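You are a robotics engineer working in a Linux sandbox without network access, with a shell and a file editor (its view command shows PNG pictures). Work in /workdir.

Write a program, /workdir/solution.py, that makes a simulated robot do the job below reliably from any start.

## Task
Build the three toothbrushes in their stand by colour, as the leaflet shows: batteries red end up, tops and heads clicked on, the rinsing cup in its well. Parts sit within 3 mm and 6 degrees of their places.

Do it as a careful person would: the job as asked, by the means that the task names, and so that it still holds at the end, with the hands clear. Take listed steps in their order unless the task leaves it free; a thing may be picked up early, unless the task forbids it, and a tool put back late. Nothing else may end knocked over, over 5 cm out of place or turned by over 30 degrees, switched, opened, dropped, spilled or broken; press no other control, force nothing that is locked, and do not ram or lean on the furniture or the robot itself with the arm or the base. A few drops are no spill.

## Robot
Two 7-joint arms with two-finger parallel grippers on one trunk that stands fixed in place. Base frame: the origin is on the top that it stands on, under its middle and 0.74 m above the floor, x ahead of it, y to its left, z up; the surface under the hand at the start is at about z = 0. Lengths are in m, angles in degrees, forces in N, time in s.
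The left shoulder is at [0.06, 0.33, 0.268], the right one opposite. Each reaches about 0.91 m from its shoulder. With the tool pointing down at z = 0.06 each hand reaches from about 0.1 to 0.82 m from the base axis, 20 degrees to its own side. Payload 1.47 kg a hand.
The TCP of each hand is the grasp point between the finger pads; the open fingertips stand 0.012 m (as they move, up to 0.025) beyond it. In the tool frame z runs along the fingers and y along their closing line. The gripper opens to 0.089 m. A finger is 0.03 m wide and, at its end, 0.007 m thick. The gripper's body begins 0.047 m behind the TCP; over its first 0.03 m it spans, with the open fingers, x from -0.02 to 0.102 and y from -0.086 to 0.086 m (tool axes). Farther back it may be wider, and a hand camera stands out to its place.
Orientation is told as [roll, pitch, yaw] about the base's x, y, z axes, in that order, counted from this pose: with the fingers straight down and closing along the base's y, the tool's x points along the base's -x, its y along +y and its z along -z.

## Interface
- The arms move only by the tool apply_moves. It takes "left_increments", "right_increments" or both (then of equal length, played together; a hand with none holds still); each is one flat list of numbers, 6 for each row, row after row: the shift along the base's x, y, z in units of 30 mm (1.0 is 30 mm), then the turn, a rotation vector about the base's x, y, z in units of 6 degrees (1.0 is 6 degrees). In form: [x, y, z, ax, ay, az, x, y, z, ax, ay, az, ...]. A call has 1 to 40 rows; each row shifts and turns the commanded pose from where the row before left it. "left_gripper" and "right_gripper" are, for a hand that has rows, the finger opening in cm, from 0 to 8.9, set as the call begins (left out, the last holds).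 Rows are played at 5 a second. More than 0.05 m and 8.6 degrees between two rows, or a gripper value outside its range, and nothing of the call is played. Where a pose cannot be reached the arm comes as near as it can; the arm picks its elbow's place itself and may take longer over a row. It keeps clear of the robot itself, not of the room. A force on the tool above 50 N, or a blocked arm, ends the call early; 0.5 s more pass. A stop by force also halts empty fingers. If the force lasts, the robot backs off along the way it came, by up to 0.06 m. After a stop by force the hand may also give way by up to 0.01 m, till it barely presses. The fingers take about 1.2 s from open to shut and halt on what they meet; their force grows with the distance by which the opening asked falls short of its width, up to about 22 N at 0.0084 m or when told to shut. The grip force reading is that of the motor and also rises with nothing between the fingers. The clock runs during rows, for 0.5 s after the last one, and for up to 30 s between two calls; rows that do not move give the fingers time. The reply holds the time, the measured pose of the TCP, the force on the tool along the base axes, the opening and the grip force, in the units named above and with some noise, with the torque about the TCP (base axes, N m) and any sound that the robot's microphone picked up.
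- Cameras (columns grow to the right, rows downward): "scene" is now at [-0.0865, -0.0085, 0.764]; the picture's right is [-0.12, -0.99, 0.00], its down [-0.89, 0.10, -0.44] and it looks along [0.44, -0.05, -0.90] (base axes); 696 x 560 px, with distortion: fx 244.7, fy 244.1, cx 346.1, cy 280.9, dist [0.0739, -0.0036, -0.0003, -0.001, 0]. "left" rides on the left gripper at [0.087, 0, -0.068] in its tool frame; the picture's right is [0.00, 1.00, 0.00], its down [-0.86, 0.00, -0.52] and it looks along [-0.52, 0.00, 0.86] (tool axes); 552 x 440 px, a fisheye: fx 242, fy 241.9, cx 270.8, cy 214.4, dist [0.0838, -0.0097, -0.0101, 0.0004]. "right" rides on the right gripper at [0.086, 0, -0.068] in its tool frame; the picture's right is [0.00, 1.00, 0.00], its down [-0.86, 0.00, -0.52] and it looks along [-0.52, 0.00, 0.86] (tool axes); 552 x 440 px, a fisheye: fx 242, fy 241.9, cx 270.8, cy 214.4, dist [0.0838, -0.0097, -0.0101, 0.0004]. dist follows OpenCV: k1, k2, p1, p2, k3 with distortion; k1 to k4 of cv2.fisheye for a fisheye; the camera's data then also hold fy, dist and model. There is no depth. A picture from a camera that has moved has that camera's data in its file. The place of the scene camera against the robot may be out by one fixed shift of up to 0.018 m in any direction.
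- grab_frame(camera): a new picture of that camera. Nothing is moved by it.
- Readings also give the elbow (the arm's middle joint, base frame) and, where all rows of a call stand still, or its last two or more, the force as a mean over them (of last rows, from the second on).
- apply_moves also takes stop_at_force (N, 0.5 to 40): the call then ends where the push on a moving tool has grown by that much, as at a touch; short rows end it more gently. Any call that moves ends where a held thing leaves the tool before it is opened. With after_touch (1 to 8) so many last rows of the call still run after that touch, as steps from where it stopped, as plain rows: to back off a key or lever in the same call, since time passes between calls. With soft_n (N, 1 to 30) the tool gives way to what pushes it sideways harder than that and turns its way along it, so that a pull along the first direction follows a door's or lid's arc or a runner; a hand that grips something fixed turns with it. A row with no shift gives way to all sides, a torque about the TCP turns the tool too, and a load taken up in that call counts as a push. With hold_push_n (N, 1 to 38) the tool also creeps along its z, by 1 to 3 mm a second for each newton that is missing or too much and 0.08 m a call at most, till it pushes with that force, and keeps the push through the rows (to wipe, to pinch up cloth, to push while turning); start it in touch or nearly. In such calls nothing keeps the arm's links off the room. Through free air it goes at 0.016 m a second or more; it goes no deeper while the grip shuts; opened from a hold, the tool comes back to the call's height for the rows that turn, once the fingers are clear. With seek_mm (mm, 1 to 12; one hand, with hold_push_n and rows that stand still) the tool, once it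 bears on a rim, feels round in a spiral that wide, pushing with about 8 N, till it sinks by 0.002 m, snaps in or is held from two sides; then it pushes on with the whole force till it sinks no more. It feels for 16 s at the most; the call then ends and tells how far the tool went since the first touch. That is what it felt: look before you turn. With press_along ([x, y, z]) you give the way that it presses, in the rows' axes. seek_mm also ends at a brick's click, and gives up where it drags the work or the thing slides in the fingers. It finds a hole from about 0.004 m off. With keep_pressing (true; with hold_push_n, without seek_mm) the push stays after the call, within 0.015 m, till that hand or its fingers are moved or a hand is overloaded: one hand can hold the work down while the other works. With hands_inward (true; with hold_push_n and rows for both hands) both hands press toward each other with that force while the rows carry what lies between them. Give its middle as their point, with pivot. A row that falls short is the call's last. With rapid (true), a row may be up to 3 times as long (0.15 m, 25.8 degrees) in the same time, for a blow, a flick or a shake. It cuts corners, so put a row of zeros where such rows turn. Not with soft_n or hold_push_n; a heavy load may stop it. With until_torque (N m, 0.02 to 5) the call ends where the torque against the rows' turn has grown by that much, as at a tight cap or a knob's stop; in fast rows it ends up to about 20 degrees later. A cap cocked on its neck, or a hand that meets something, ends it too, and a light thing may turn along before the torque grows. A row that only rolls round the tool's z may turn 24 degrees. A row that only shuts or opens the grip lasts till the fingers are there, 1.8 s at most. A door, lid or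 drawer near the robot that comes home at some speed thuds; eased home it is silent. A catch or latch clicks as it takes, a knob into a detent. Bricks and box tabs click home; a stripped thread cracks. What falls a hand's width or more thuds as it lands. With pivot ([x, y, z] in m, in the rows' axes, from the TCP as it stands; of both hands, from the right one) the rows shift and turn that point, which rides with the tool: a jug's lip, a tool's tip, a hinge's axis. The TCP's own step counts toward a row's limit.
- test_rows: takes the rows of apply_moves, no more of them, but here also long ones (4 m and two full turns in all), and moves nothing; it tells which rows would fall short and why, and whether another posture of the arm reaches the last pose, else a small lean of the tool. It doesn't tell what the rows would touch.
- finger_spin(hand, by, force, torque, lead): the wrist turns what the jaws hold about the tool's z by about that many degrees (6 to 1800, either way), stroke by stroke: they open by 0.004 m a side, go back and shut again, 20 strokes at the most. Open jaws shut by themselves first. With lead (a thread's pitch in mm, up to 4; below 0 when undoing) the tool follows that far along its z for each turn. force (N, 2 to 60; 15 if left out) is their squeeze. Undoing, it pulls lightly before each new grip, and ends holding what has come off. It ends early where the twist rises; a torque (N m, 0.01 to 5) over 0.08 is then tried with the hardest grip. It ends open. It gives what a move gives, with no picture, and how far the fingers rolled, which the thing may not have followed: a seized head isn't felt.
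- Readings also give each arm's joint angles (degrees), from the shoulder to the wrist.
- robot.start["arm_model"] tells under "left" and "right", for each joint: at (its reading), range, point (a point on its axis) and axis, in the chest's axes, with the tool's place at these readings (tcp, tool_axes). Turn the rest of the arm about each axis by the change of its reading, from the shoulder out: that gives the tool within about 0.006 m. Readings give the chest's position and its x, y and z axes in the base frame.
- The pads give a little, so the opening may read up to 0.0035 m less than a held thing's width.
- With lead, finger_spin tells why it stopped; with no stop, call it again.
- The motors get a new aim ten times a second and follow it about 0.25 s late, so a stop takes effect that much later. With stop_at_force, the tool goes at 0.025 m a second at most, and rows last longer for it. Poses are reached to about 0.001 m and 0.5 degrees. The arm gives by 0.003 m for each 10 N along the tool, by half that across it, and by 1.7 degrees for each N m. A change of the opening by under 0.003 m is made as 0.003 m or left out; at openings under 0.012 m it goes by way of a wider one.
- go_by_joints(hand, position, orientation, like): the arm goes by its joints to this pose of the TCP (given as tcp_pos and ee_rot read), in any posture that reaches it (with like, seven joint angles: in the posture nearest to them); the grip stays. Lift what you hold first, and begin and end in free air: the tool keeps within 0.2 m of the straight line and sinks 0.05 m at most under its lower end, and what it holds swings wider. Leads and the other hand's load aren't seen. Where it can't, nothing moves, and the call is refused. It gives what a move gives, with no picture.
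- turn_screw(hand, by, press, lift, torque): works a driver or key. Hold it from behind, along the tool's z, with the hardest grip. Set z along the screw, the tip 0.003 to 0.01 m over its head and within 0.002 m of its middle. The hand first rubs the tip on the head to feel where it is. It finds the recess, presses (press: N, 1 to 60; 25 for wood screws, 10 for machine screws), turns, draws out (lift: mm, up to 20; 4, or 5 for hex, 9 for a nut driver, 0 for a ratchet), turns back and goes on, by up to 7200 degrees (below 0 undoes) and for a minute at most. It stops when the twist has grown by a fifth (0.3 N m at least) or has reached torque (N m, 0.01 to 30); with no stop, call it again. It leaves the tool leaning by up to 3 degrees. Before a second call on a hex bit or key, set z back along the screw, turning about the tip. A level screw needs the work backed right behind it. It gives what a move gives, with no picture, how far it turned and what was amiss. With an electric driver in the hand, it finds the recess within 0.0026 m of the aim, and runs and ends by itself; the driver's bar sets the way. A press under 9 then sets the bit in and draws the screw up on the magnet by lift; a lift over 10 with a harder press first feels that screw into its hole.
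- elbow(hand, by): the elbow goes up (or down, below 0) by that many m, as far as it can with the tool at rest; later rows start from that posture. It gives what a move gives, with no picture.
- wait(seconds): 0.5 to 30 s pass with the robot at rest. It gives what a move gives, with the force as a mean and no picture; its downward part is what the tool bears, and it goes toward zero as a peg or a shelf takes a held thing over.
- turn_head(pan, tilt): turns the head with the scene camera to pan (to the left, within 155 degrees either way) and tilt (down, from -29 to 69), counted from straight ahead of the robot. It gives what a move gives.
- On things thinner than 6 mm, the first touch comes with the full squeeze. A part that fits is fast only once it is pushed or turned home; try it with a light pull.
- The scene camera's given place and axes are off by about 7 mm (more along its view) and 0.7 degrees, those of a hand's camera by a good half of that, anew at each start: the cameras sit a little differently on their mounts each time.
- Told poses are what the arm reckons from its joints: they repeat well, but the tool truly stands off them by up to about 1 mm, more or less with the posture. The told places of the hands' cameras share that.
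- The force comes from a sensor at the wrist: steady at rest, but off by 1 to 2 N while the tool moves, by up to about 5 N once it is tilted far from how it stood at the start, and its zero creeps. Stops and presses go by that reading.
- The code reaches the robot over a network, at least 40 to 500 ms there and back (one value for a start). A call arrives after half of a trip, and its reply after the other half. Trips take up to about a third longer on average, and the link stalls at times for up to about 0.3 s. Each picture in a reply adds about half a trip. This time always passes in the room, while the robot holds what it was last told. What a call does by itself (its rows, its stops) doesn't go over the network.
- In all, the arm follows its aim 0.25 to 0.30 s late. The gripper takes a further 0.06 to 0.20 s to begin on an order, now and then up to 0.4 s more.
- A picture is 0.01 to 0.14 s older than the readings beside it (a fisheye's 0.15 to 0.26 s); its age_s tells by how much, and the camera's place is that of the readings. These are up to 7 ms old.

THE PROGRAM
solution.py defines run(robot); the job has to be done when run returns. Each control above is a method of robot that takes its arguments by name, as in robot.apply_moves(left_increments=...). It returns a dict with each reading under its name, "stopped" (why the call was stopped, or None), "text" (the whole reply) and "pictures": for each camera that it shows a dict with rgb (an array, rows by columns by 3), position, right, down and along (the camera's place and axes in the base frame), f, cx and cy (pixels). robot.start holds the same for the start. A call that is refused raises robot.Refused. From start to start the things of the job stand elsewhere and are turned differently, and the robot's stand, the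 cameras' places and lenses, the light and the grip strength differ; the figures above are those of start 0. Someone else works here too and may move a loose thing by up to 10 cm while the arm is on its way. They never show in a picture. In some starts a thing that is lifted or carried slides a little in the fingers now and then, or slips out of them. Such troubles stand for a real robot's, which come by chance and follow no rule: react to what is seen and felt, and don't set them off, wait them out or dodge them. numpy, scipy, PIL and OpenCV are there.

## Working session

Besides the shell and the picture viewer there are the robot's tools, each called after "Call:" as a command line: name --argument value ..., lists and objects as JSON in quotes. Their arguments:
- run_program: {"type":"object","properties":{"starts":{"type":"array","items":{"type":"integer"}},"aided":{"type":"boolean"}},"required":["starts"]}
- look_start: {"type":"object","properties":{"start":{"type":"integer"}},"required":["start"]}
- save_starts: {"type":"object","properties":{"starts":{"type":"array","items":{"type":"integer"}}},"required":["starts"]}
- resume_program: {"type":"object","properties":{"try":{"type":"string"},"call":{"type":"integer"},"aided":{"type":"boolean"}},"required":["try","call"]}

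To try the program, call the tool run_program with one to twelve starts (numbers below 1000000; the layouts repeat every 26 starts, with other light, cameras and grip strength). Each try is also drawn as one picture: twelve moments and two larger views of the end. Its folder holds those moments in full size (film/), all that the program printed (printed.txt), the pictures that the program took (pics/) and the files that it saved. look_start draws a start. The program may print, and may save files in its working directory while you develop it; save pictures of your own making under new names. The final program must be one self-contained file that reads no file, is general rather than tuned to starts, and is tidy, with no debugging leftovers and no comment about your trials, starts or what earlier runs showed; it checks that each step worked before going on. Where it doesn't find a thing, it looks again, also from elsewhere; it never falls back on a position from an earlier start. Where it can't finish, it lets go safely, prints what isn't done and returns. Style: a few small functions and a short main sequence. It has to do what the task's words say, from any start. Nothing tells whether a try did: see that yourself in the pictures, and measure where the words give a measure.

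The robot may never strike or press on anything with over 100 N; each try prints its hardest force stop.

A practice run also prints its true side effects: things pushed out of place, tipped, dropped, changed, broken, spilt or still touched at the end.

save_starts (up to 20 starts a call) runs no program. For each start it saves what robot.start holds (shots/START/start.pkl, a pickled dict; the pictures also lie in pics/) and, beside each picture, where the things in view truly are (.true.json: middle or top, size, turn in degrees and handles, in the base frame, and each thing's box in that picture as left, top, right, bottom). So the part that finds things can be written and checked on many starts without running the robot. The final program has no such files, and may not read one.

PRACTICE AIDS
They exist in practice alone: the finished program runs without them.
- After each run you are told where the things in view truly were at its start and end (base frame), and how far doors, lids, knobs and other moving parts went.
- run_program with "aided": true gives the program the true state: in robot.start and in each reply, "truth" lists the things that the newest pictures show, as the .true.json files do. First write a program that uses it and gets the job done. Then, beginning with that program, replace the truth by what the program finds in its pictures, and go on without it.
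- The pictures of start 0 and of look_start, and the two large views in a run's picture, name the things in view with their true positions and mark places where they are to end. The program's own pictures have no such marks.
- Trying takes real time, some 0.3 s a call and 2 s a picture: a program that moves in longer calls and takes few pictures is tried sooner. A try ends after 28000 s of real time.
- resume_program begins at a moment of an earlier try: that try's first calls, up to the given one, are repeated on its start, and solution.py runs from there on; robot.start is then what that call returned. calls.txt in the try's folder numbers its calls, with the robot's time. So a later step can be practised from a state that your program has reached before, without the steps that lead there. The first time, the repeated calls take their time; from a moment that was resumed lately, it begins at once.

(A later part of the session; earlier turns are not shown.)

View /workdir/runs/044_start2025/film.png

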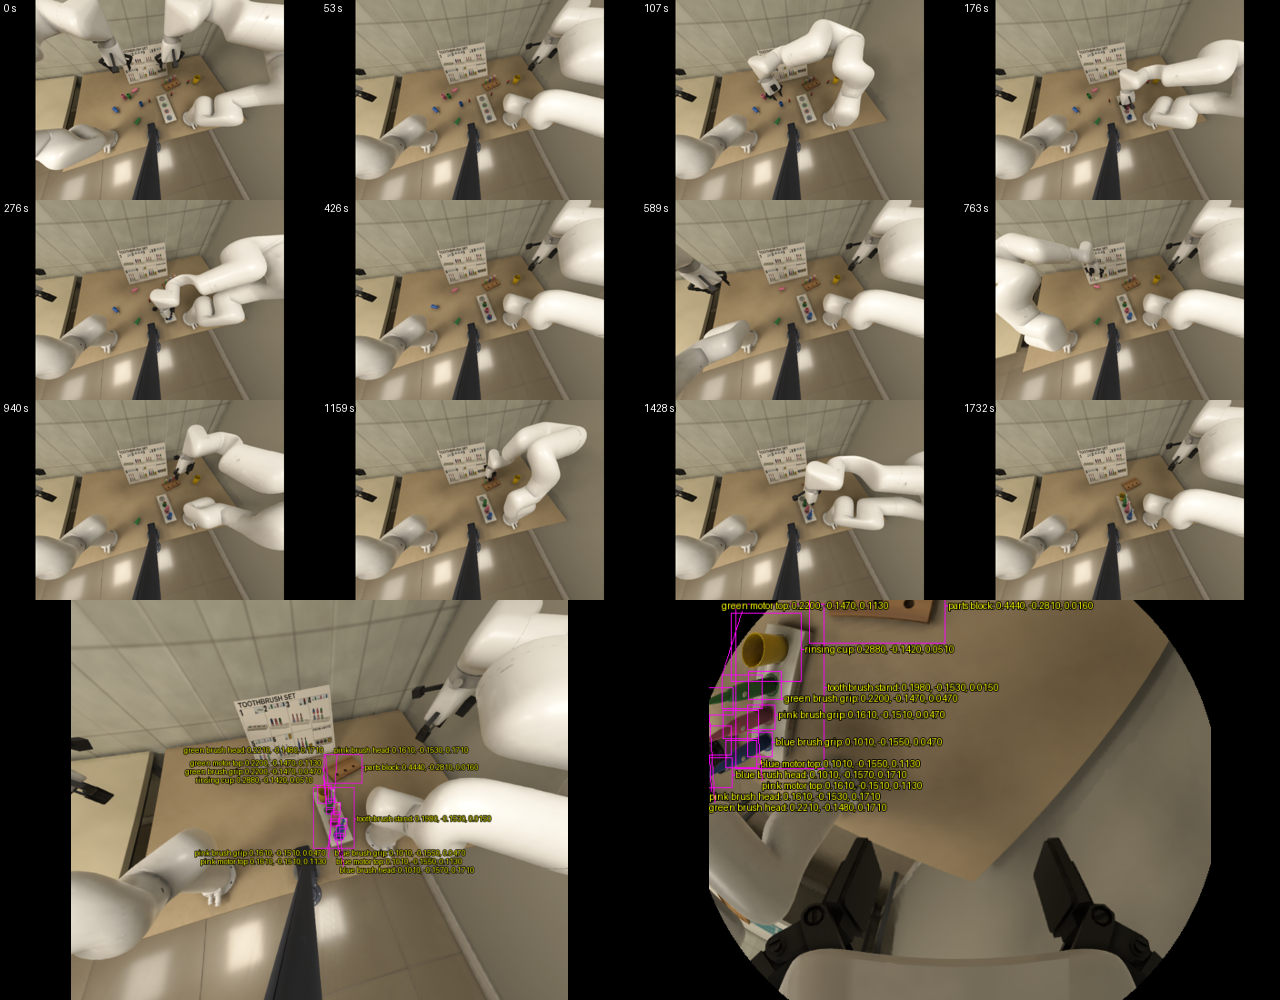

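Call:
run_program --starts '[2012,2013,2014,2015,2016,2017,2018,2019,2020,2022,2023,2024]'

```text
start 2012: the program ran to its end; ended at 1141 s after 644 calls; force stops 0; side effects: none; picture: runs/045_start2012/film.png
truly, at the start (base frame, m): toothbrush stand middle [0.328, 0.119, 0.015], turned -89.0 degrees; rinsing cup middle [0.312, -0.304, 0.041], turned -143.0 degrees; blue brush grip middle [0.174, 0.507, 0.037], turned 97.0 degrees; battery middle [0.199, 0.125, 0.025], turned 68.0 degrees; pink brush grip middle [0.485, 0.364, 0.037], turned -173.0 degrees; battery middle [0.132, -0.125, 0.025], turned 109.0 degrees; green brush grip middle [0.452, 0.053, 0.037], turned 136.0 degrees; battery middle [0.486, 0.112, 0.025], turned -110.0 degrees; blue motor top middle [0.311, 0.42, 0.014], turned 32.0 degrees; blue brush head middle [0.469, -0.182, 0.054], turned -104.0 degrees; pink motor top middle [0.428, 0.262, 0.014], turned -43.0 degrees; pink brush head middle [0.456, -0.231, 0.054], turned -104.0 degrees; green motor top middle [0.408, 0.392, 0.014], turned 109.0 degrees; green brush head middle [0.481, -0.134, 0.054], turned -104.0 degrees; parts block middle [0.443, -0.176, 0.016], turned -104.0 degrees; leaflet middle [0.666, 0.08, 0.133], turned -87.0 degrees
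truly, at the end (base frame, m): toothbrush stand middle [0.328, 0.119, 0.015], turned -89.0 degrees; rinsing cup middle [0.335, 0.029, 0.051], turned -127.0 degrees; blue brush grip middle [0.329, 0.216, 0.047], turned 20.0 degrees; pink brush grip middle [0.331, 0.157, 0.047], turned 144.0 degrees; green brush grip middle [0.332, 0.097, 0.047], turned 153.0 degrees; blue motor top middle [0.329, 0.216, 0.113], turned -90.0 degrees; blue brush head middle [0.327, 0.216, 0.171], turned -88.0 degrees; pink motor top middle [0.331, 0.157, 0.113], turned -87.0 degrees; pink brush head middle [0.329, 0.157, 0.171], turned -88.0 degrees; green motor top middle [0.332, 0.097, 0.113], turned -86.0 degrees; green brush head middle [0.331, 0.097, 0.171], turned -87.0 degrees
the toothbrushes are built and the cup is in its well

start 2013: the program ran to its end; ended at 1141 s after 638 calls; force stops 0; side effects: none; picture: runs/045_start2013/film.png
truly, at the start (base frame, m): toothbrush stand middle [0.281, 0.05, 0.015], turned -92.0 degrees; rinsing cup middle [0.275, -0.369, 0.041], turned 103.0 degrees; blue brush grip middle [0.195, 0.449, 0.037], turned -114.0 degrees; battery middle [0.173, 0.072, 0.025], turned -38.0 degrees; pink brush grip middle [0.162, 0.218, 0.037], turned -139.0 degrees; battery middle [0.437, -0.042, 0.025], turned 150.0 degrees; green brush grip middle [0.442, 0.121, 0.037], turned -166.0 degrees; battery middle [0.104, -0.091, 0.025], turned -175.0 degrees; blue motor top middle [0.401, 0.42, 0.014], turned -30.0 degrees; blue brush head middle [0.32, -0.207, 0.054], turned -106.0 degrees; pink motor top middle [0.434, 0.227, 0.014], turned -175.0 degrees; pink brush head middle [0.307, -0.255, 0.054], turned -106.0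 degrees; green motor top middle [0.41, 0.327, 0.014], turned -4.0 degrees; green brush head middle [0.334, -0.159, 0.054], turned -106.0 degrees; parts block middle [0.295, -0.2, 0.016], turned -106.0 degrees; leaflet middle [0.619, 0.124, 0.133], turned -93.0 degrees
truly, at the end (base frame, m): toothbrush stand middle [0.281, 0.05, 0.015], turned -92.0 degrees; rinsing cup middle [0.282, -0.04, 0.051], turned 117.0 degrees; blue brush grip middle [0.288, 0.148, 0.047], turned 169.0 degrees; pink brush grip middle [0.286, 0.088, 0.047], turned -156.0 degrees; green brush grip middle [0.285, 0.028, 0.047], turned 163.0 degrees; blue motor top middle [0.288, 0.148, 0.113], turned -91.0 degrees; blue brush head middle [0.287, 0.148, 0.171], turned -92.0 degrees; pink motor top middle [0.286, 0.088, 0.113], turned -92.0 degrees; pink brush head middle [0.285, 0.088, 0.171], turned -92.0 degrees; green motor top middle [0.285, 0.028, 0.113], turned -91.0 degrees; green brush head middle [0.283, 0.028, 0.171], turned -92.0 degrees; parts block middle [0.295, -0.199, 0.016], turned -105.0 degrees
the toothbrushes are built and the cup is in its well

start 2014: the program ran to its end; ended at 1041 s after 613 calls; force stops 0; side effects: none; picture: runs/045_start2014/film.png
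truly, at the start (base frame, m): toothbrush stand middle [0.381, -0.057, 0.015], turned 38.0 degrees; rinsing cup middle [0.237, -0.445, 0.041], turned -162.0 degrees; blue brush grip middle [0.223, 0.291, 0.037], turned 79.0 degrees; battery middle [0.175, -0.256, 0.025], turned -58.0 degrees; pink brush grip middle [0.556, 0.252, 0.037], turned 97.0 degrees; battery middle [0.234, -0.333, 0.025], turned 112.0 degrees; green brush grip middle [0.457, 0.23, 0.037], turned 97.0 degrees; battery middle [0.333, -0.267, 0.025], turned 4.0 degrees; blue motor top middle [0.384, 0.359, 0.014], turned 129.0 degrees; blue brush head middle [0.473, -0.31, 0.054], turned -101.0 degrees; pink motor top middle [0.403, 0.165, 0.014], turned 97.0 degrees; pink brush head middle [0.464, -0.359, 0.054], turned -101.0 degrees; green motor top middle [0.293, 0.223, 0.014], turned -51.0 degrees; green brush head middle [0.482, -0.261, 0.054], turned -101.0 degrees; parts block middle [0.447, -0.305, 0.016], turned -101.0 degrees; leaflet middle [0.655, -0.064, 0.133], turned -84.0 degrees
truly, at the end (base frame, m): toothbrush stand middle [0.381, -0.057, 0.015], turned 38.0 degrees; rinsing cup middle [0.449, 0.003, 0.051], turned -78.0 degrees; blue brush grip middle [0.302, -0.114, 0.047], turned 103.0 degrees; pink brush grip middle [0.348, -0.076, 0.047], turned 44.0 degrees; green brush grip middle [0.396, -0.039, 0.047], turned 61.0 degrees; blue motor top middle [0.302, -0.114, 0.113], turned 38.0 degrees; blue brush head middle [0.303, -0.115, 0.171], turned 39.0 degrees; pink motor top middle [0.348, -0.076, 0.113], turned 38.0 degrees; pink brush head middle [0.349, -0.077, 0.171], turned 38.0 degrees; green motor top middle [0.396, -0.039, 0.113], turned 39.0 degrees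; green brush head middle [0.397, -0.04, 0.171], turned 38.0 degrees; parts block middle [0.446, -0.306, 0.016], turned -101.0 degrees
the toothbrushes are built and the cup is in its well

start 2015: the program ran to its end; ended at 1184 s after 643 calls; force stops 0; side effects: none; picture: runs/045_start2015/film.png
truly, at the start (base frame, m): toothbrush stand middle [0.231, -0.013, 0.015], turned -164.0 degrees; blue brush grip middle [0.384, 0.176, 0.037], turned -74.0 degrees; battery middle [0.187, -0.127, 0.025], turned 129.0 degrees; pink brush grip middle [0.403, 0.328, 0.037], turned 44.0 degrees; battery middle [0.386, -0.47, 0.025], turned 18.0 degrees; green brush grip middle [0.482, -0.125, 0.037], turned -173.0 degrees; battery middle [0.221, -0.389, 0.025], turned -31.0 degrees; blue motor top middle [0.483, 0.259, 0.014], turned 3.0 degrees; blue brush head middle [0.473, -0.287, 0.054], turned -95.0 degrees; pink motor top middle [0.461, 0.077, 0.014], turned -4.0 degrees; pink brush head middle [0.468, -0.337, 0.054], turned -95.0 degrees; green motor top middle [0.297, 0.167, 0.014], turned 62.0 degrees; green brush head middle [0.477, -0.237, 0.054], turned -95.0 degrees; parts block middle [0.447, -0.285, 0.016], turned -95.0 degrees; leaflet middle [0.653, -0.157, 0.133], turned -97.0 degrees
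truly, at the end (base frame, m): toothbrush stand middle [0.231, -0.013, 0.015], turned -164.0 degrees; rinsing cup middle [0.146, -0.043, 0.051], turned -130.0 degrees; blue brush grip middle [0.327, 0.01, 0.047], turned -103.0 degrees; pink brush grip middle [0.269, -0.007, 0.047], turned -14.0 degrees; green brush grip middle [0.211, -0.023, 0.047], turned -140.0 degrees; blue motor top middle [0.327, 0.01, 0.113], turned -163.0 degrees; blue brush head middle [0.326, 0.012, 0.171], turned -164.0 degrees; pink motor top middle [0.269, -0.007, 0.113], turned -165.0 degrees; pink brush head middle [0.268, -0.005, 0.171], turned -164.0 degrees; green motor top middle [0.211, -0.023, 0.113], turned -163.0 degrees; green brush head middle [0.211, -0.022, 0.171], turned -164.0 degrees; parts block middle [0.446, -0.285, 0.016], turned -95.0 degrees
the toothbrushes are built and the cup is in its well

start 2016: the program ran to its end; ended at 1518 s after 892 calls; force stops 0; side effects: none; picture: runs/045_start2016/film.png
truly, at the start (base frame, m): toothbrush stand middle [0.269, 0.014, 0.015], turned 8.0 degrees; rinsing cup middle [0.438, -0.452, 0.041], turned -49.0 degrees; blue brush grip middle [0.51, 0.122, 0.037], turned 42.0 degrees; battery middle [0.467, -0.222, 0.025], turned -101.0 degrees; pink brush grip middle [0.449, -0.008, 0.037], turned -3.0 degrees; battery middle [0.578, -0.161, 0.025], turned -23.0 degrees; green brush grip middle [0.208, 0.255, 0.037], turned 128.0 degrees; battery middle [0.529, -0.233, 0.025], turned 4.0 degrees; blue motor top middle [0.424, 0.247, 0.014], turned 89.0 degrees; blue brush head middle [0.396, -0.249, 0.054], turned -101.0 degrees; pink motor top middle [0.393, 0.149, 0.014], turned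 91.0 degrees; pink brush head middle [0.387, -0.298, 0.054], turned -101.0 degrees; green motor top middle [0.497, 0.211, 0.014], turned 34.0 degrees; green brush head middle [0.406, -0.2, 0.054], turned -101.0 degrees; parts block middle [0.37, -0.244, 0.016], turned -101.0 degrees; leaflet middle [0.662, 0.086, 0.133], turned -90.0 degrees
truly, at the end (base frame, m): toothbrush stand middle [0.269, 0.014, 0.015], turned 8.0 degrees; rinsing cup middle [0.358, 0.03, 0.051], turned 22.0 degrees; blue brush grip middle [0.172, 0.004, 0.047], turned -10.0 degrees; pink brush grip middle [0.232, 0.012, 0.047], turned 25.0 degrees; green brush grip middle [0.29, 0.02, 0.047], turned 136.0 degrees; blue motor top middle [0.172, 0.004, 0.113], turned 7.0 degrees; blue brush head middle [0.172, 0.002, 0.171], turned 9.0 degrees; pink motor top middle [0.232, 0.012, 0.113], turned 9.0 degrees; pink brush head middle [0.232, 0.011, 0.171], turned 11.0 degrees; green motor top middle [0.29, 0.02, 0.113], turned 10.0 degrees; green brush head middle [0.291, 0.019, 0.171], turned 8.0 degrees; parts block middle [0.37, -0.244, 0.016], turned -101.0 degrees
the pink top is not where it was; looking again
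the pink top slipped out of the fingers; looking again
the green top is not where it was; looking again
the pink head has slid in the fingers and may have turned; looking again
the toothbrushes are built and the cup is in its well

start 2017: the program ran to its end; ended at 1144 s after 652 calls; force stops 0; side effects: none; picture: runs/045_start2017/film.png
truly, at the start (base frame, m): toothbrush stand middle [0.298, 0.16, 0.015], turned 117.0 degrees; rinsing cup middle [0.187, -0.115, 0.041], turned -82.0 degrees; blue brush grip middle [0.461, 0.307, 0.037], turned -172.0 degrees; battery middle [0.431, 0.236, 0.025], turned -32.0 degrees; pink brush grip middle [0.149, 0.474, 0.037], turned 108.0 degrees; battery middle [0.43, -0.303, 0.025], turned -74.0 degrees; green brush grip middle [0.448, 0.118, 0.037], turned 117.0 degrees; battery middle [0.199, -0.173, 0.025], turned -126.0 degrees; blue motor top middle [0.394, 0.466, 0.014], turned -144.0 degrees; blue brush head middle [0.423, -0.15, 0.054], turned -107.0 degrees; pink motor top middle [0.374, 0.346, 0.014], turned -164.0 degrees; pink brush head middle [0.408, -0.198, 0.054], turned -107.0 degrees; green motor top middle [0.275, 0.422, 0.014], turned -22.0 degrees; green brush head middle [0.437, -0.102, 0.054], turned -107.0 degrees; leaflet middle [0.609, 0.114, 0.133], turned -91.0 degrees; parts block middle [0.398, -0.143, 0.016], turned -107.0 degrees
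truly, at the end (base frame, m): toothbrush stand middle [0.298, 0.16, 0.015], turned 117.0 degrees; rinsing cup middle [0.253, 0.239, 0.051], turned -55.0 degrees; blue brush grip middle [0.338, 0.071, 0.047], turned 156.0 degrees; pink brush grip middle [0.311, 0.125, 0.047], turned -1.0 degrees; green brush grip middle [0.283, 0.178, 0.047], turned 115.0 degrees; blue motor top middle [0.338, 0.071, 0.113], turned 116.0 degrees; blue brush head middle [0.34, 0.072, 0.171], turned 117.0 degrees; pink motor top middle [0.311, 0.125, 0.113], turned 118.0 degrees; pink brush head middle [0.312, 0.126, 0.171], turned 117.0 degrees; green motor top middle [0.283, 0.178, 0.113], turned 117.0 degrees; green brush head middle [0.285, 0.179, 0.171], turned 117.0 degrees
the toothbrushes are built and the cup is in its well

start 2018: the program ran to its end; ended at 1137 s after 613 calls; force stops 0; side effects: none; picture: runs/045_start2018/film.png
truly, at the start (base frame, m): toothbrush stand middle [0.231, 0.001, 0.015], turned 79.0 degrees; rinsing cup middle [0.356, -0.326, 0.041], turned 28.0 degrees; blue brush grip middle [0.303, 0.208, 0.037], turned -24.0 degrees; battery middle [0.432, 0.054, 0.025], turned 115.0 degrees; pink brush grip middle [0.156, 0.404, 0.037], turned -43.0 degrees; battery middle [0.393, 0.115, 0.025], turned 28.0 degrees; green brush grip middle [0.346, 0.082, 0.037], turned -56.0 degrees; battery middle [0.301, -0.242, 0.025], turned 83.0 degrees; blue motor top middle [0.371, 0.364, 0.014], turned 84.0 degrees; blue brush head middle [0.504, -0.227, 0.054], turned -94.0 degrees; pink motor top middle [0.52, 0.135, 0.014], turned -96.0 degrees; pink brush head middle [0.501, -0.277, 0.054], turned -94.0 degrees; green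 motor top middle [0.487, 0.298, 0.014], turned -89.0 degrees; green brush head middle [0.508, -0.178, 0.054], turned -94.0 degrees; parts block middle [0.478, -0.226, 0.016], turned -94.0 degrees; leaflet middle [0.665, -0.018, 0.133], turned -88.0 degrees
truly, at the end (base frame, m): toothbrush stand middle [0.231, 0.001, 0.015], turned 79.0 degrees; rinsing cup middle [0.244, 0.091, 0.051], turned 89.0 degrees; blue brush grip middle [0.208, -0.093, 0.047], turned -77.0 degrees; pink brush grip middle [0.219, -0.035, 0.047], turned -24.0 degrees; green brush grip middle [0.23, 0.024, 0.047], turned -22.0 degrees; blue motor top middle [0.208, -0.093, 0.113], turned 77.0 degrees; blue brush head middle [0.21, -0.094, 0.171], turned 79.0 degrees; pink motor top middle [0.219, -0.035, 0.113], turned 78.0 degrees; pink brush head middle [0.221, -0.035, 0.171], turned 80.0 degrees; green motor top middle [0.23, 0.024, 0.113], turned 79.0 degrees; green brush head middle [0.232, 0.024, 0.171], turned 79.0 degrees
the toothbrushes are built and the cup is in its well

start 2019: the program ran to its end; ended at 1381 s after 798 calls; force stops 0; side effects: none; picture: runs/045_start2019/film.png
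truly, at the start (base frame, m): toothbrush stand middle [0.23, -0.027, 0.015], turned -37.0 degrees; rinsing cup middle [0.185, -0.378, 0.041], turned -91.0 degrees; blue brush grip middle [0.44, 0.195, 0.037], turned 126.0 degrees; battery middle [0.473, 0.06, 0.025], turned -56.0 degrees; pink brush grip middle [0.302, 0.299, 0.037], turned 150.0 degrees; battery middle [0.45, -0.11, 0.025], turned 64.0 degrees; green brush grip middle [0.483, -0.017, 0.037], turned -119.0 degrees; battery middle [0.467, -0.329, 0.025], turned -87.0 degrees; blue motor top middle [0.552, 0.199, 0.014], turned -98.0 degrees; blue brush head middle [0.439, -0.311, 0.054], turned -106.0 degrees; pink motor top middle [0.36, 0.129, 0.014], turned -167.0 degrees; pink brush head middle [0.426, -0.359, 0.054], turned -106.0 degrees; green motor top middle [0.372, 0.212, 0.014], turned -112.0 degrees; green brush head middle [0.453, -0.263, 0.054], turned -106.0 degrees; parts block middle [0.414, -0.304, 0.016], turned -106.0 degrees; leaflet middle [0.666, -0.09, 0.133], turned -87.0 degrees
truly, at the end (base frame, m): toothbrush stand middle [0.23, -0.027, 0.015], turned -37.0 degrees; rinsing cup middle [0.305, -0.078, 0.051], turned -83.0 degrees; blue brush grip middle [0.154, 0.034, 0.047], turned 76.0 degrees; pink brush grip middle [0.202, -0.002, 0.047], turned 83.0 degrees; green brush grip middle [0.25, -0.038, 0.047], turned -141.0 degrees; blue motor top middle [0.154, 0.034, 0.113], turned -38.0 degrees; blue brush head middle [0.153, 0.033, 0.171], turned -37.0 degrees; pink motor top middle [0.202, -0.002, 0.113], turned -37.0 degrees; pink brush head middle [0.201, -0.003, 0.171], turned -37.0 degrees; green motor top middle [0.25, -0.038, 0.113], turned -36.0 degrees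; green brush head middle [0.249, -0.039, 0.171], turned -37.0 degrees; parts block middle [0.414, -0.302, 0.016], turned -106.0 degrees
the blue battery (red end up) slipped out of the fingers; looking again
the green head has slid in the fingers and may have turned; looking again
the toothbrushes are built and the cup is in its well

start 2020: the program ran to its end; ended at 1127 s after 642 calls; force stops 0; side effects: none; picture: runs/045_start2020/film.png
truly, at the start (base frame, m): toothbrush stand middle [0.321, -0.047, 0.015], turned -9.0 degrees; rinsing cup middle [0.219, -0.245, 0.041], turned -141.0 degrees; blue brush grip middle [0.414, 0.352, 0.037], turned 122.0 degrees; battery middle [0.262, -0.338, 0.025], turned 116.0 degrees; pink brush grip middle [0.316, 0.143, 0.037], turned -72.0 degrees; battery middle [0.239, -0.145, 0.025], turned 155.0 degrees; green brush grip middle [0.253, 0.179, 0.037], turned -2.0 degrees; battery middle [0.302, -0.263, 0.025], turned -178.0 degrees; blue motor top middle [0.484, 0.345, 0.014], turned 118.0 degrees; blue brush head middle [0.428, -0.264, 0.054], turned -95.0 degrees; pink motor top middle [0.335, 0.218, 0.014], turned 1.0 degrees; pink brush head middle [0.423, -0.314, 0.054], turned -95.0 degrees; green motor top middle [0.438, 0.172, 0.014], turned 60.0 degrees; green brush head middle [0.432, -0.214, 0.054], turned -95.0 degrees; leaflet middle [0.603, 0.066, 0.133], turned -93.0 degrees; parts block middle [0.401, -0.262, 0.016], turned -95.0 degrees
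truly, at the end (base frame, m): toothbrush stand middle [0.321, -0.047, 0.015], turned -9.0 degrees; rinsing cup middle [0.411, -0.056, 0.051], turned -149.0 degrees; blue brush grip middle [0.225, -0.028, 0.047], turned 53.0 degrees; pink brush grip middle [0.284, -0.037, 0.047], turned -97.0 degrees; green brush grip middle [0.344, -0.046, 0.047], turned -9.0 degrees; blue motor top middle [0.225, -0.028, 0.113], turned -8.0 degrees; blue brush head middle [0.225, -0.03, 0.171], turned -8.0 degrees; pink motor top middle [0.284, -0.037, 0.113], turned -9.0 degrees; pink brush head middle [0.284, -0.039, 0.171], turned -10.0 degrees; green motor top middle [0.344, -0.046, 0.113], turned -9.0 degrees; green brush head middle [0.344, -0.047, 0.171], turned -9.0 degrees; parts block middle [0.4, -0.264, 0.016], turned -95.0 degrees
the toothbrushes are built and the cup is in its well

start 2022: the program ran to its end; ended at 1234 s after 645 calls; force stops 0; side effects: none; picture: runs/045_start2022/film.png
truly, at the start (base frame, m): toothbrush stand middle [0.248, 0.046, 0.015], turned 42.0 degrees; rinsing cup middle [0.175, -0.365, 0.041], turned -96.0 degrees; blue brush grip middle [0.569, 0.23, 0.037], turned 58.0 degrees; battery middle [0.38, -0.223, 0.025], turned -81.0 degrees; pink brush grip middle [0.386, 0.335, 0.037], turned -107.0 degrees; battery middle [0.318, -0.233, 0.025], turned -76.0 degrees; green brush grip middle [0.289, 0.225, 0.037], turned -71.0 degrees; battery middle [0.278, -0.308, 0.025], turned -137.0 degrees; blue motor top middle [0.368, 0.446, 0.014], turned -74.0 degrees; blue brush head middle [0.463, -0.197, 0.054], turned -68.0 degrees; pink motor top middle [0.459, 0.083, 0.014], turned -173.0 degrees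; pink brush head middle [0.481, -0.244, 0.054], turned -68.0 degrees; green motor top middle [0.472, 0.226, 0.014], turned 163.0 degrees; green brush head middle [0.444, -0.151, 0.054], turned -68.0 degrees; parts block middle [0.438, -0.207, 0.016], turned -68.0 degrees; leaflet middle [0.672, -0.048, 0.133], turned -88.0 degrees
truly, at the end (base frame, m): toothbrush stand middle [0.248, 0.046, 0.015], turned 42.0 degrees; rinsing cup middle [0.313, 0.11, 0.051], turned -70.0 degrees; blue brush grip middle [0.173, -0.015, 0.047], turned -5.0 degrees; pink brush grip middle [0.218, 0.025, 0.047], turned -166.0 degrees; green brush grip middle [0.263, 0.065, 0.047], turned -102.0 degrees; blue motor top middle [0.173, -0.015, 0.113], turned 42.0 degrees; blue brush head middle [0.174, -0.016, 0.171], turned 42.0 degrees; pink motor top middle [0.218, 0.025, 0.113], turned 43.0 degrees; pink brush head middle [0.219, 0.024, 0.171], turned 42.0 degrees; green motor top middle [0.263, 0.065, 0.113], turned 43.0 degrees; green brush head middle [0.264, 0.064, 0.171], turned 42.0 degrees; parts block middle [0.437, -0.207, 0.016], turned -68.0 degrees
the toothbrushes are built and the cup is in its well

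start 2023: the program ran to its end; ended at 1822 s after 1048 calls; force stops 0; side effects: none; picture: runs/045_start2023/film.png
truly, at the start (base frame, m): toothbrush stand middle [0.235, -0.046, 0.015], turned 106.0 degrees; rinsing cup middle [0.264, -0.375, 0.041], turned 64.0 degrees; blue brush grip middle [0.428, 0.286, 0.037], turned 15.0 degrees; battery middle [0.375, -0.126, 0.025], turned -95.0 degrees; pink brush grip middle [0.487, 0.164, 0.037], turned 138.0 degrees; battery middle [0.388, -0.027, 0.025], turned 152.0 degrees; green brush grip middle [0.308, 0.388, 0.037], turned 119.0 degrees; battery middle [0.364, 0.081, 0.025], turned -160.0 degrees; blue motor top middle [0.415, 0.169, 0.037], turned -50.0 degrees; blue brush head middle [0.473, -0.304, 0.054], turned -98.0 degrees; pink motor top middle [0.452, 0.073, 0.014], turned -145.0 degrees; pink brush head middle [0.466, -0.354, 0.054], turned -98.0 degrees; green motor top middle [0.324, 0.237, 0.014], turned 1.0 degrees; green brush head middle [0.48, -0.255, 0.054], turned -98.0 degrees; leaflet middle [0.639, -0.028, 0.133], turned -85.0 degrees; parts block middle [0.447, -0.301, 0.016], turned -98.0 degrees
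truly, at the end (base frame, m): toothbrush stand middle [0.235, -0.046, 0.015], turned 106.0 degrees; rinsing cup middle [0.206, 0.04, 0.051], turned 137.0 degrees; blue brush grip middle [0.257, -0.14, 0.047], turned -44.0 degrees; pink brush grip middle [0.241, -0.082, 0.047], turned 92.0 degrees; green brush grip middle [0.225, -0.024, 0.047], turned 45.0 degrees; blue motor top middle [0.257, -0.14, 0.113], turned 103.0 degrees; blue brush head middle [0.258, -0.14, 0.171], turned 106.0 degrees; pink motor top middle [0.241, -0.082, 0.113], turned 105.0 degrees; pink brush head middle [0.242, -0.082, 0.171], turned 109.0 degrees; green motor top middle [0.225, -0.024, 0.113], turned 105.0 degrees; green brush head middle [0.226, -0.024, 0.171], turned 104.0 degrees; parts block middle [0.558, -0.413, 0.016], turned 156.0 degrees
the blue head slipped out of the fingers; looking again
the fingers met something on their way down to the blue head; looking again
the fingers met something on their way down to the blue head; looking again
the pink head is not where it was; looking again
the green head has slid in the fingers and may have turned; looking again
the bristles of the blue head are not to be seen; looking again
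the toothbrushes are built and the cup is in its well

start 2024: the program ran to its end; ended at 1287 s after 655 calls; force stops 0; side effects: none; picture: runs/045_start2024/film.png
truly, at the start (base frame, m): toothbrush stand middle [0.234, 0.054, 0.015], turned -153.0 degrees; rinsing cup middle [0.243, -0.409, 0.041], turned -134.0 degrees; blue brush grip middle [0.49, 0.265, 0.037], turned 84.0 degrees; battery middle [0.401, -0.001, 0.025], turned -96.0 degrees; pink brush grip middle [0.414, 0.157, 0.037], turned 19.0 degrees; battery middle [0.23, -0.185, 0.025], turned -110.0 degrees; green brush grip middle [0.432, -0.06, 0.037], turned 148.0 degrees; battery middle [0.172, -0.165, 0.025], turned 72.0 degrees; blue motor top middle [0.451, 0.379, 0.014], turned 13.0 degrees; blue brush head middle [0.437, -0.217, 0.054], turned -102.0 degrees; pink motor top middle [0.27, 0.211, 0.014], turned -1.0 degrees; pink brush head middle [0.427, -0.266, 0.054], turned -102.0 degrees; green motor top middle [0.321, 0.327, 0.014], turned 153.0 degrees; green brush head middle [0.447, -0.168, 0.054], turned -102.0 degrees; parts block middle [0.411, -0.212, 0.016], turned -102.0 degrees; leaflet middle [0.615, 0.012, 0.133], turned -85.0 degrees
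truly, at the end (base frame, m): toothbrush stand middle [0.234, 0.054, 0.015], turned -153.0 degrees; rinsing cup middle [0.155, 0.01, 0.051], turned 88.0 degrees; blue brush grip middle [0.323, 0.095, 0.047], turned 50.0 degrees; pink brush grip middle [0.269, 0.068, 0.047], turned 3.0 degrees; green brush grip middle [0.216, 0.041, 0.047], turned 129.0 degrees; blue motor top middle [0.323, 0.095, 0.113], turned -153.0 degrees; blue brush head middle [0.322, 0.097, 0.171], turned -153.0 degrees; pink motor top middle [0.269, 0.068, 0.113], turned -151.0 degrees; pink brush head middle [0.269, 0.07, 0.171], turned -153.0 degrees; green motor top middle [0.216, 0.041, 0.113], turned -152.0 degrees; green brush head middle [0.215, 0.043, 0.171], turned -154.0 degrees; parts block middle [0.41, -0.212, 0.016], turned -102.0 degrees
the toothbrushes are built and the cup is in its well
```

View /workdir/runs/045_start2023/film.png

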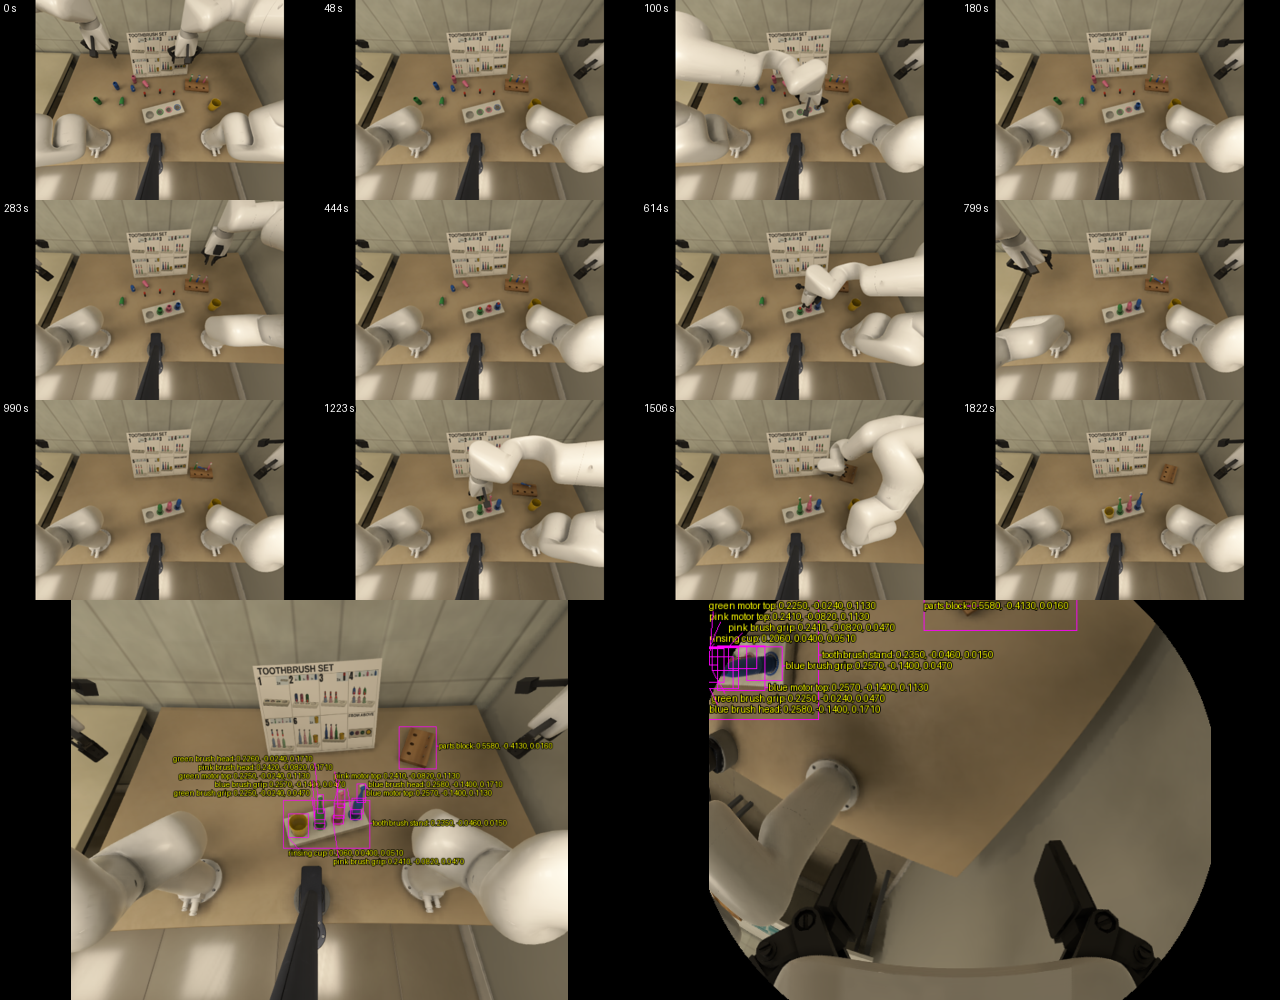

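```bash
cd /workdir && ls runs/045_start2023 runs/045_start2023/film; ls runs/045_start2023/pics | wc -l; cat runs/045_start2023/printed.txt; cat lg.sh; head -5 runs/045_start2023/calls.txt | cut -c1-300; grep -n -i -E "stop|left the|thud" runs/045_start2023/calls.txt | cut -c1-220 | tail -60
```

```text
runs/045_start2023:
calls.txt
film
film.png
pics
printed.txt
solution.py

runs/045_start2023/film:
00_0s.png
01_48s.png
02_100s.png
03_180s.png
04_283s.png
05_444s.png
06_614s.png
07_799s.png
08_990s.png
09_1223s.png
10_1506s.png
11_1822s.png
296
the blue head slipped out of the fingers; looking again
the fingers met something on their way down to the blue head; looking again
the fingers met something on their way down to the blue head; looking again
the pink head is not where it was; looking again
the green head has slid in the fingers and may have turned; looking again
the bristles of the blue head are not to be seen; looking again
the toothbrushes are built and the cup is in its well
#!/bin/bash
# lg.sh run start pattern
sed -e 's/ (red end up)//; s/true-est/e/; s/clicked/c/; s/^ *[0-9.]* #/#/; s/  */ /g' runs/$1_start$2/log.txt | grep -v 'eased\|test:' | cut -c1-${W:-150}
1 1.1 s apply_moves
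2 2.3 s apply_moves
3 4.3 s go_by_joints
4 6.2 s go_by_joints
5 8.2 s go_by_joints
```

```bash
cd /workdir && cat dev/mont.py; ls runs/045_start2023/pics | sed -n 1,300p | grep png | tr '\n' ' '; echo; cat runs/045_start2023/pics/$(ls runs/045_start2023/pics | grep json | tail -1); awk '$2>790' runs/045_start2023/calls.txt | grep grab | awk '{printf "%s:%s ",$1,$2}'
```

```text
import sys
from PIL import Image, ImageDraw
def mont(files,cols=4,crop=None,scale=1,out='/workdir/v.png',rot=True):
    ims=[]
    for f in files:
        m=Image.open(f).convert('RGB') if isinstance(f,str) else Image.fromarray(f)
        if rot: m=m.rotate(180)
        if crop: m=m.crop(crop)
        m=m.resize((int(m.width*scale),int(m.height*scale)),Image.BICUBIC)
        if isinstance(f,str): ImageDraw.Draw(m).text((3,3),f[-22:],fill=(255,255,0))
        ims.append(m)
    w,h=max(m.width for m in ims),max(m.height for m in ims)
    W=Image.new('RGB',(w*cols,h*((len(ims)+cols-1)//cols)))
    for i,m in enumerate(ims): W.paste(m,((i%cols)*w,(i//cols)*h))
    W.save(out)
if __name__=='__main__':
    mont(sys.argv[3:],int(sys.argv[1]),None,float(sys.argv[2]))
000_left.png 000_right.png 000_scene.png 011_left.png 015_left.png 019_left.png 022_left.png 027_right.png 031_right.png 035_right.png 038_right.png 047_right.png 053_right.png 060_right.png 065_right.png 074_left.png 080_left.png 087_left.png 093_left.png 1009_right.png 1018_right.png 1026_right.png 1036_right.png 103_left.png 1049_right.png 1058_right.png 1068_right.png 1080_right.png 1089_right.png 1096_left.png 1103_left.png 1111_left.png 114_left.png 127_left.png 138_left.png 149_left.png 158_left.png 169_left.png 180_left.png 191_left.png 204_right.png 213_right.png 225_right.png 236_right.png 245_right.png 254_right.png 264_right.png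 273_right.png 285_right.png 294_left.png 305_left.png 314_left.png 331_left.png 339_right.png 349_left.png 371_left.png 381_right.png 389_right.png 406_right.png 414_left.png 423_left.png 442_left.png 450_left.png 459_left.png 472_left.png 481_left.png 489_right.png 501_left.png 504_left.png 507_left.png 510_left.png 514_right.png 517_right.png 520_right.png 523_right.png 530_right.png 537_right.png 544_right.png 552_right.png 572_right.png 582_left.png 585_left.png 588_left.png 591_left.png 595_right.png 598_right.png 601_right.png 604_right.png 610_right.png 618_right.png 625_right.png 633_right.png 653_right.png 665_right.png 671_left.png 674_left.png 677_left.png 681_left.png 685_right.png 688_right.png 691_right.png 694_right.png 700_left.png 708_right.png 717_right.png 724_right.png 735_right.png 744_right.png 754_right.png 776_left.png 779_left.png 782_left.png 785_left.png 789_right.png 792_right.png 796_right.png 799_right.png 805_left.png 813_left.png 823_right.png 831_right.png 842_right.png 856_right.png 862_left.png 865_left.png 868_left.png 871_left.png 875_right.png 878_right.png 881_right.png 884_right.png 891_right.png 898_right.png 905_right.png 913_right.png 934_right.png 939_left.png 942_left.png 945_left.png 948_left.png 952_right.png 955_right.png 958_right.png 961_right.png 967_right.png 974_right.png 982_right.png 990_right.png 
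{"position": [0.5149, -0.4445, 0.1284], "right": [-0.9359, 0.3521, -0.0019], "down": [0.1725, 0.4629, 0.8694], "along": [0.307, 0.8135, -0.494], "f": 242.0, "cx": 270.8, "cy": 214.4, "fy": 241.9, "dist": [0.0838, -0.0097, -0.0101, 0.0004], "model": "fisheye", "age_s": 0.201}450:799.5 453:802.9 456:807.6 459:810.8 463:816.9 466:820.3 469:824.9 472:828.3 478:845.0 485:854.5 492:863.5 500:881.5 519:924.7 528:940.7 531:944.0 534:948.6 537:952.0 541:958.0 544:962.0 547:967.5 550:970.8 556:985.9 563:995.7 570:1006.4 578:1023.3 597:1064.5 609:1083.5 615:1093.6 618:1097.0 621:1101.6 624:1105.0 628:1111.0 631:1114.2 634:1118.8 637:1122.3 643:1137.1 651:1148.9 659:1167.1 666:1175.2 677:1191.8 686:1205.3 695:1225.1 717:1263.0 720:1267.0 723:1272.4 726:1275.8 730:1281.9 733:1285.4 736:1290.1 739:1294.1 745:1308.7 753:1320.6 763:1337.6 771:1354.3 781:1365.6 795:1385.4 801:1396.4 804:1400.4 807:1405.8 810:1409.3 814:1416.1 817:1419.5 820:1424.2 823:1427.4 829:1440.6 836:1449.5 843:1458.4 851:1474.9 871:1522.5 876:1530.5 879:1533.8 882:1538.5 885:1541.9 889:1547.9 892:1551.9 895:1557.3 898:1560.7 904:1573.8 911:1583.7 918:1595.1 926:1615.2 945:1658.3 953:1672.3 961:1689.6 971:1700.7 984:1719.4 993:1733.8 1003:1754.2 1014:1770.6 1023:1782.5 1030:1792.7 1037:1803.6 1045:1815.6 
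```

```bash
cd /workdir/runs/045_start2023/pics && python3 /workdir/dev/mont.py 3 0.9 481_left.png 489_right.png 514_right.png 517_right.png 530_right.png 537_right.png 544_right.png 552_right.png 572_right.png; sed -n 484,520p ../calls.txt | tr '\n' ';'
```

```text
484 854.4 s wait;485 854.5 s grab_frame;486 855.7 s apply_moves;487 858.6 s go_by_joints;488 858.8 s test_rows;489 861.0 s go_by_joints;490 862.2 s apply_moves;491 863.3 s wait;492 863.5 s grab_frame;493 864.8 s apply_moves;494 867.0 s go_by_joints;495 871.9 s test_rows;496 874.4 s apply_moves;497 879.1 s go_by_joints;498 880.2 s apply_moves;499 881.4 s wait;500 881.5 s grab_frame;501 882.5 s apply_moves;502 890.2 s apply_moves;503 892.1 s apply_moves;504 893.6 s apply_moves;505 894.7 s apply_moves;506 896.3 s go_by_joints;507 897.5 s apply_moves;508 903.9 s apply_moves;509 905.5 s apply_moves;510 907.0 s apply_moves;511 908.3 s apply_moves;512 912.7 s go_by_joints;513 915.2 s apply_moves;514 917.4 s test_rows;515 919.9 s apply_moves;516 922.1 s go_by_joints;517 923.4 s apply_moves;518 924.6 s wait;519 924.7 s grab_frame;520 925.7 s apply_moves;
```

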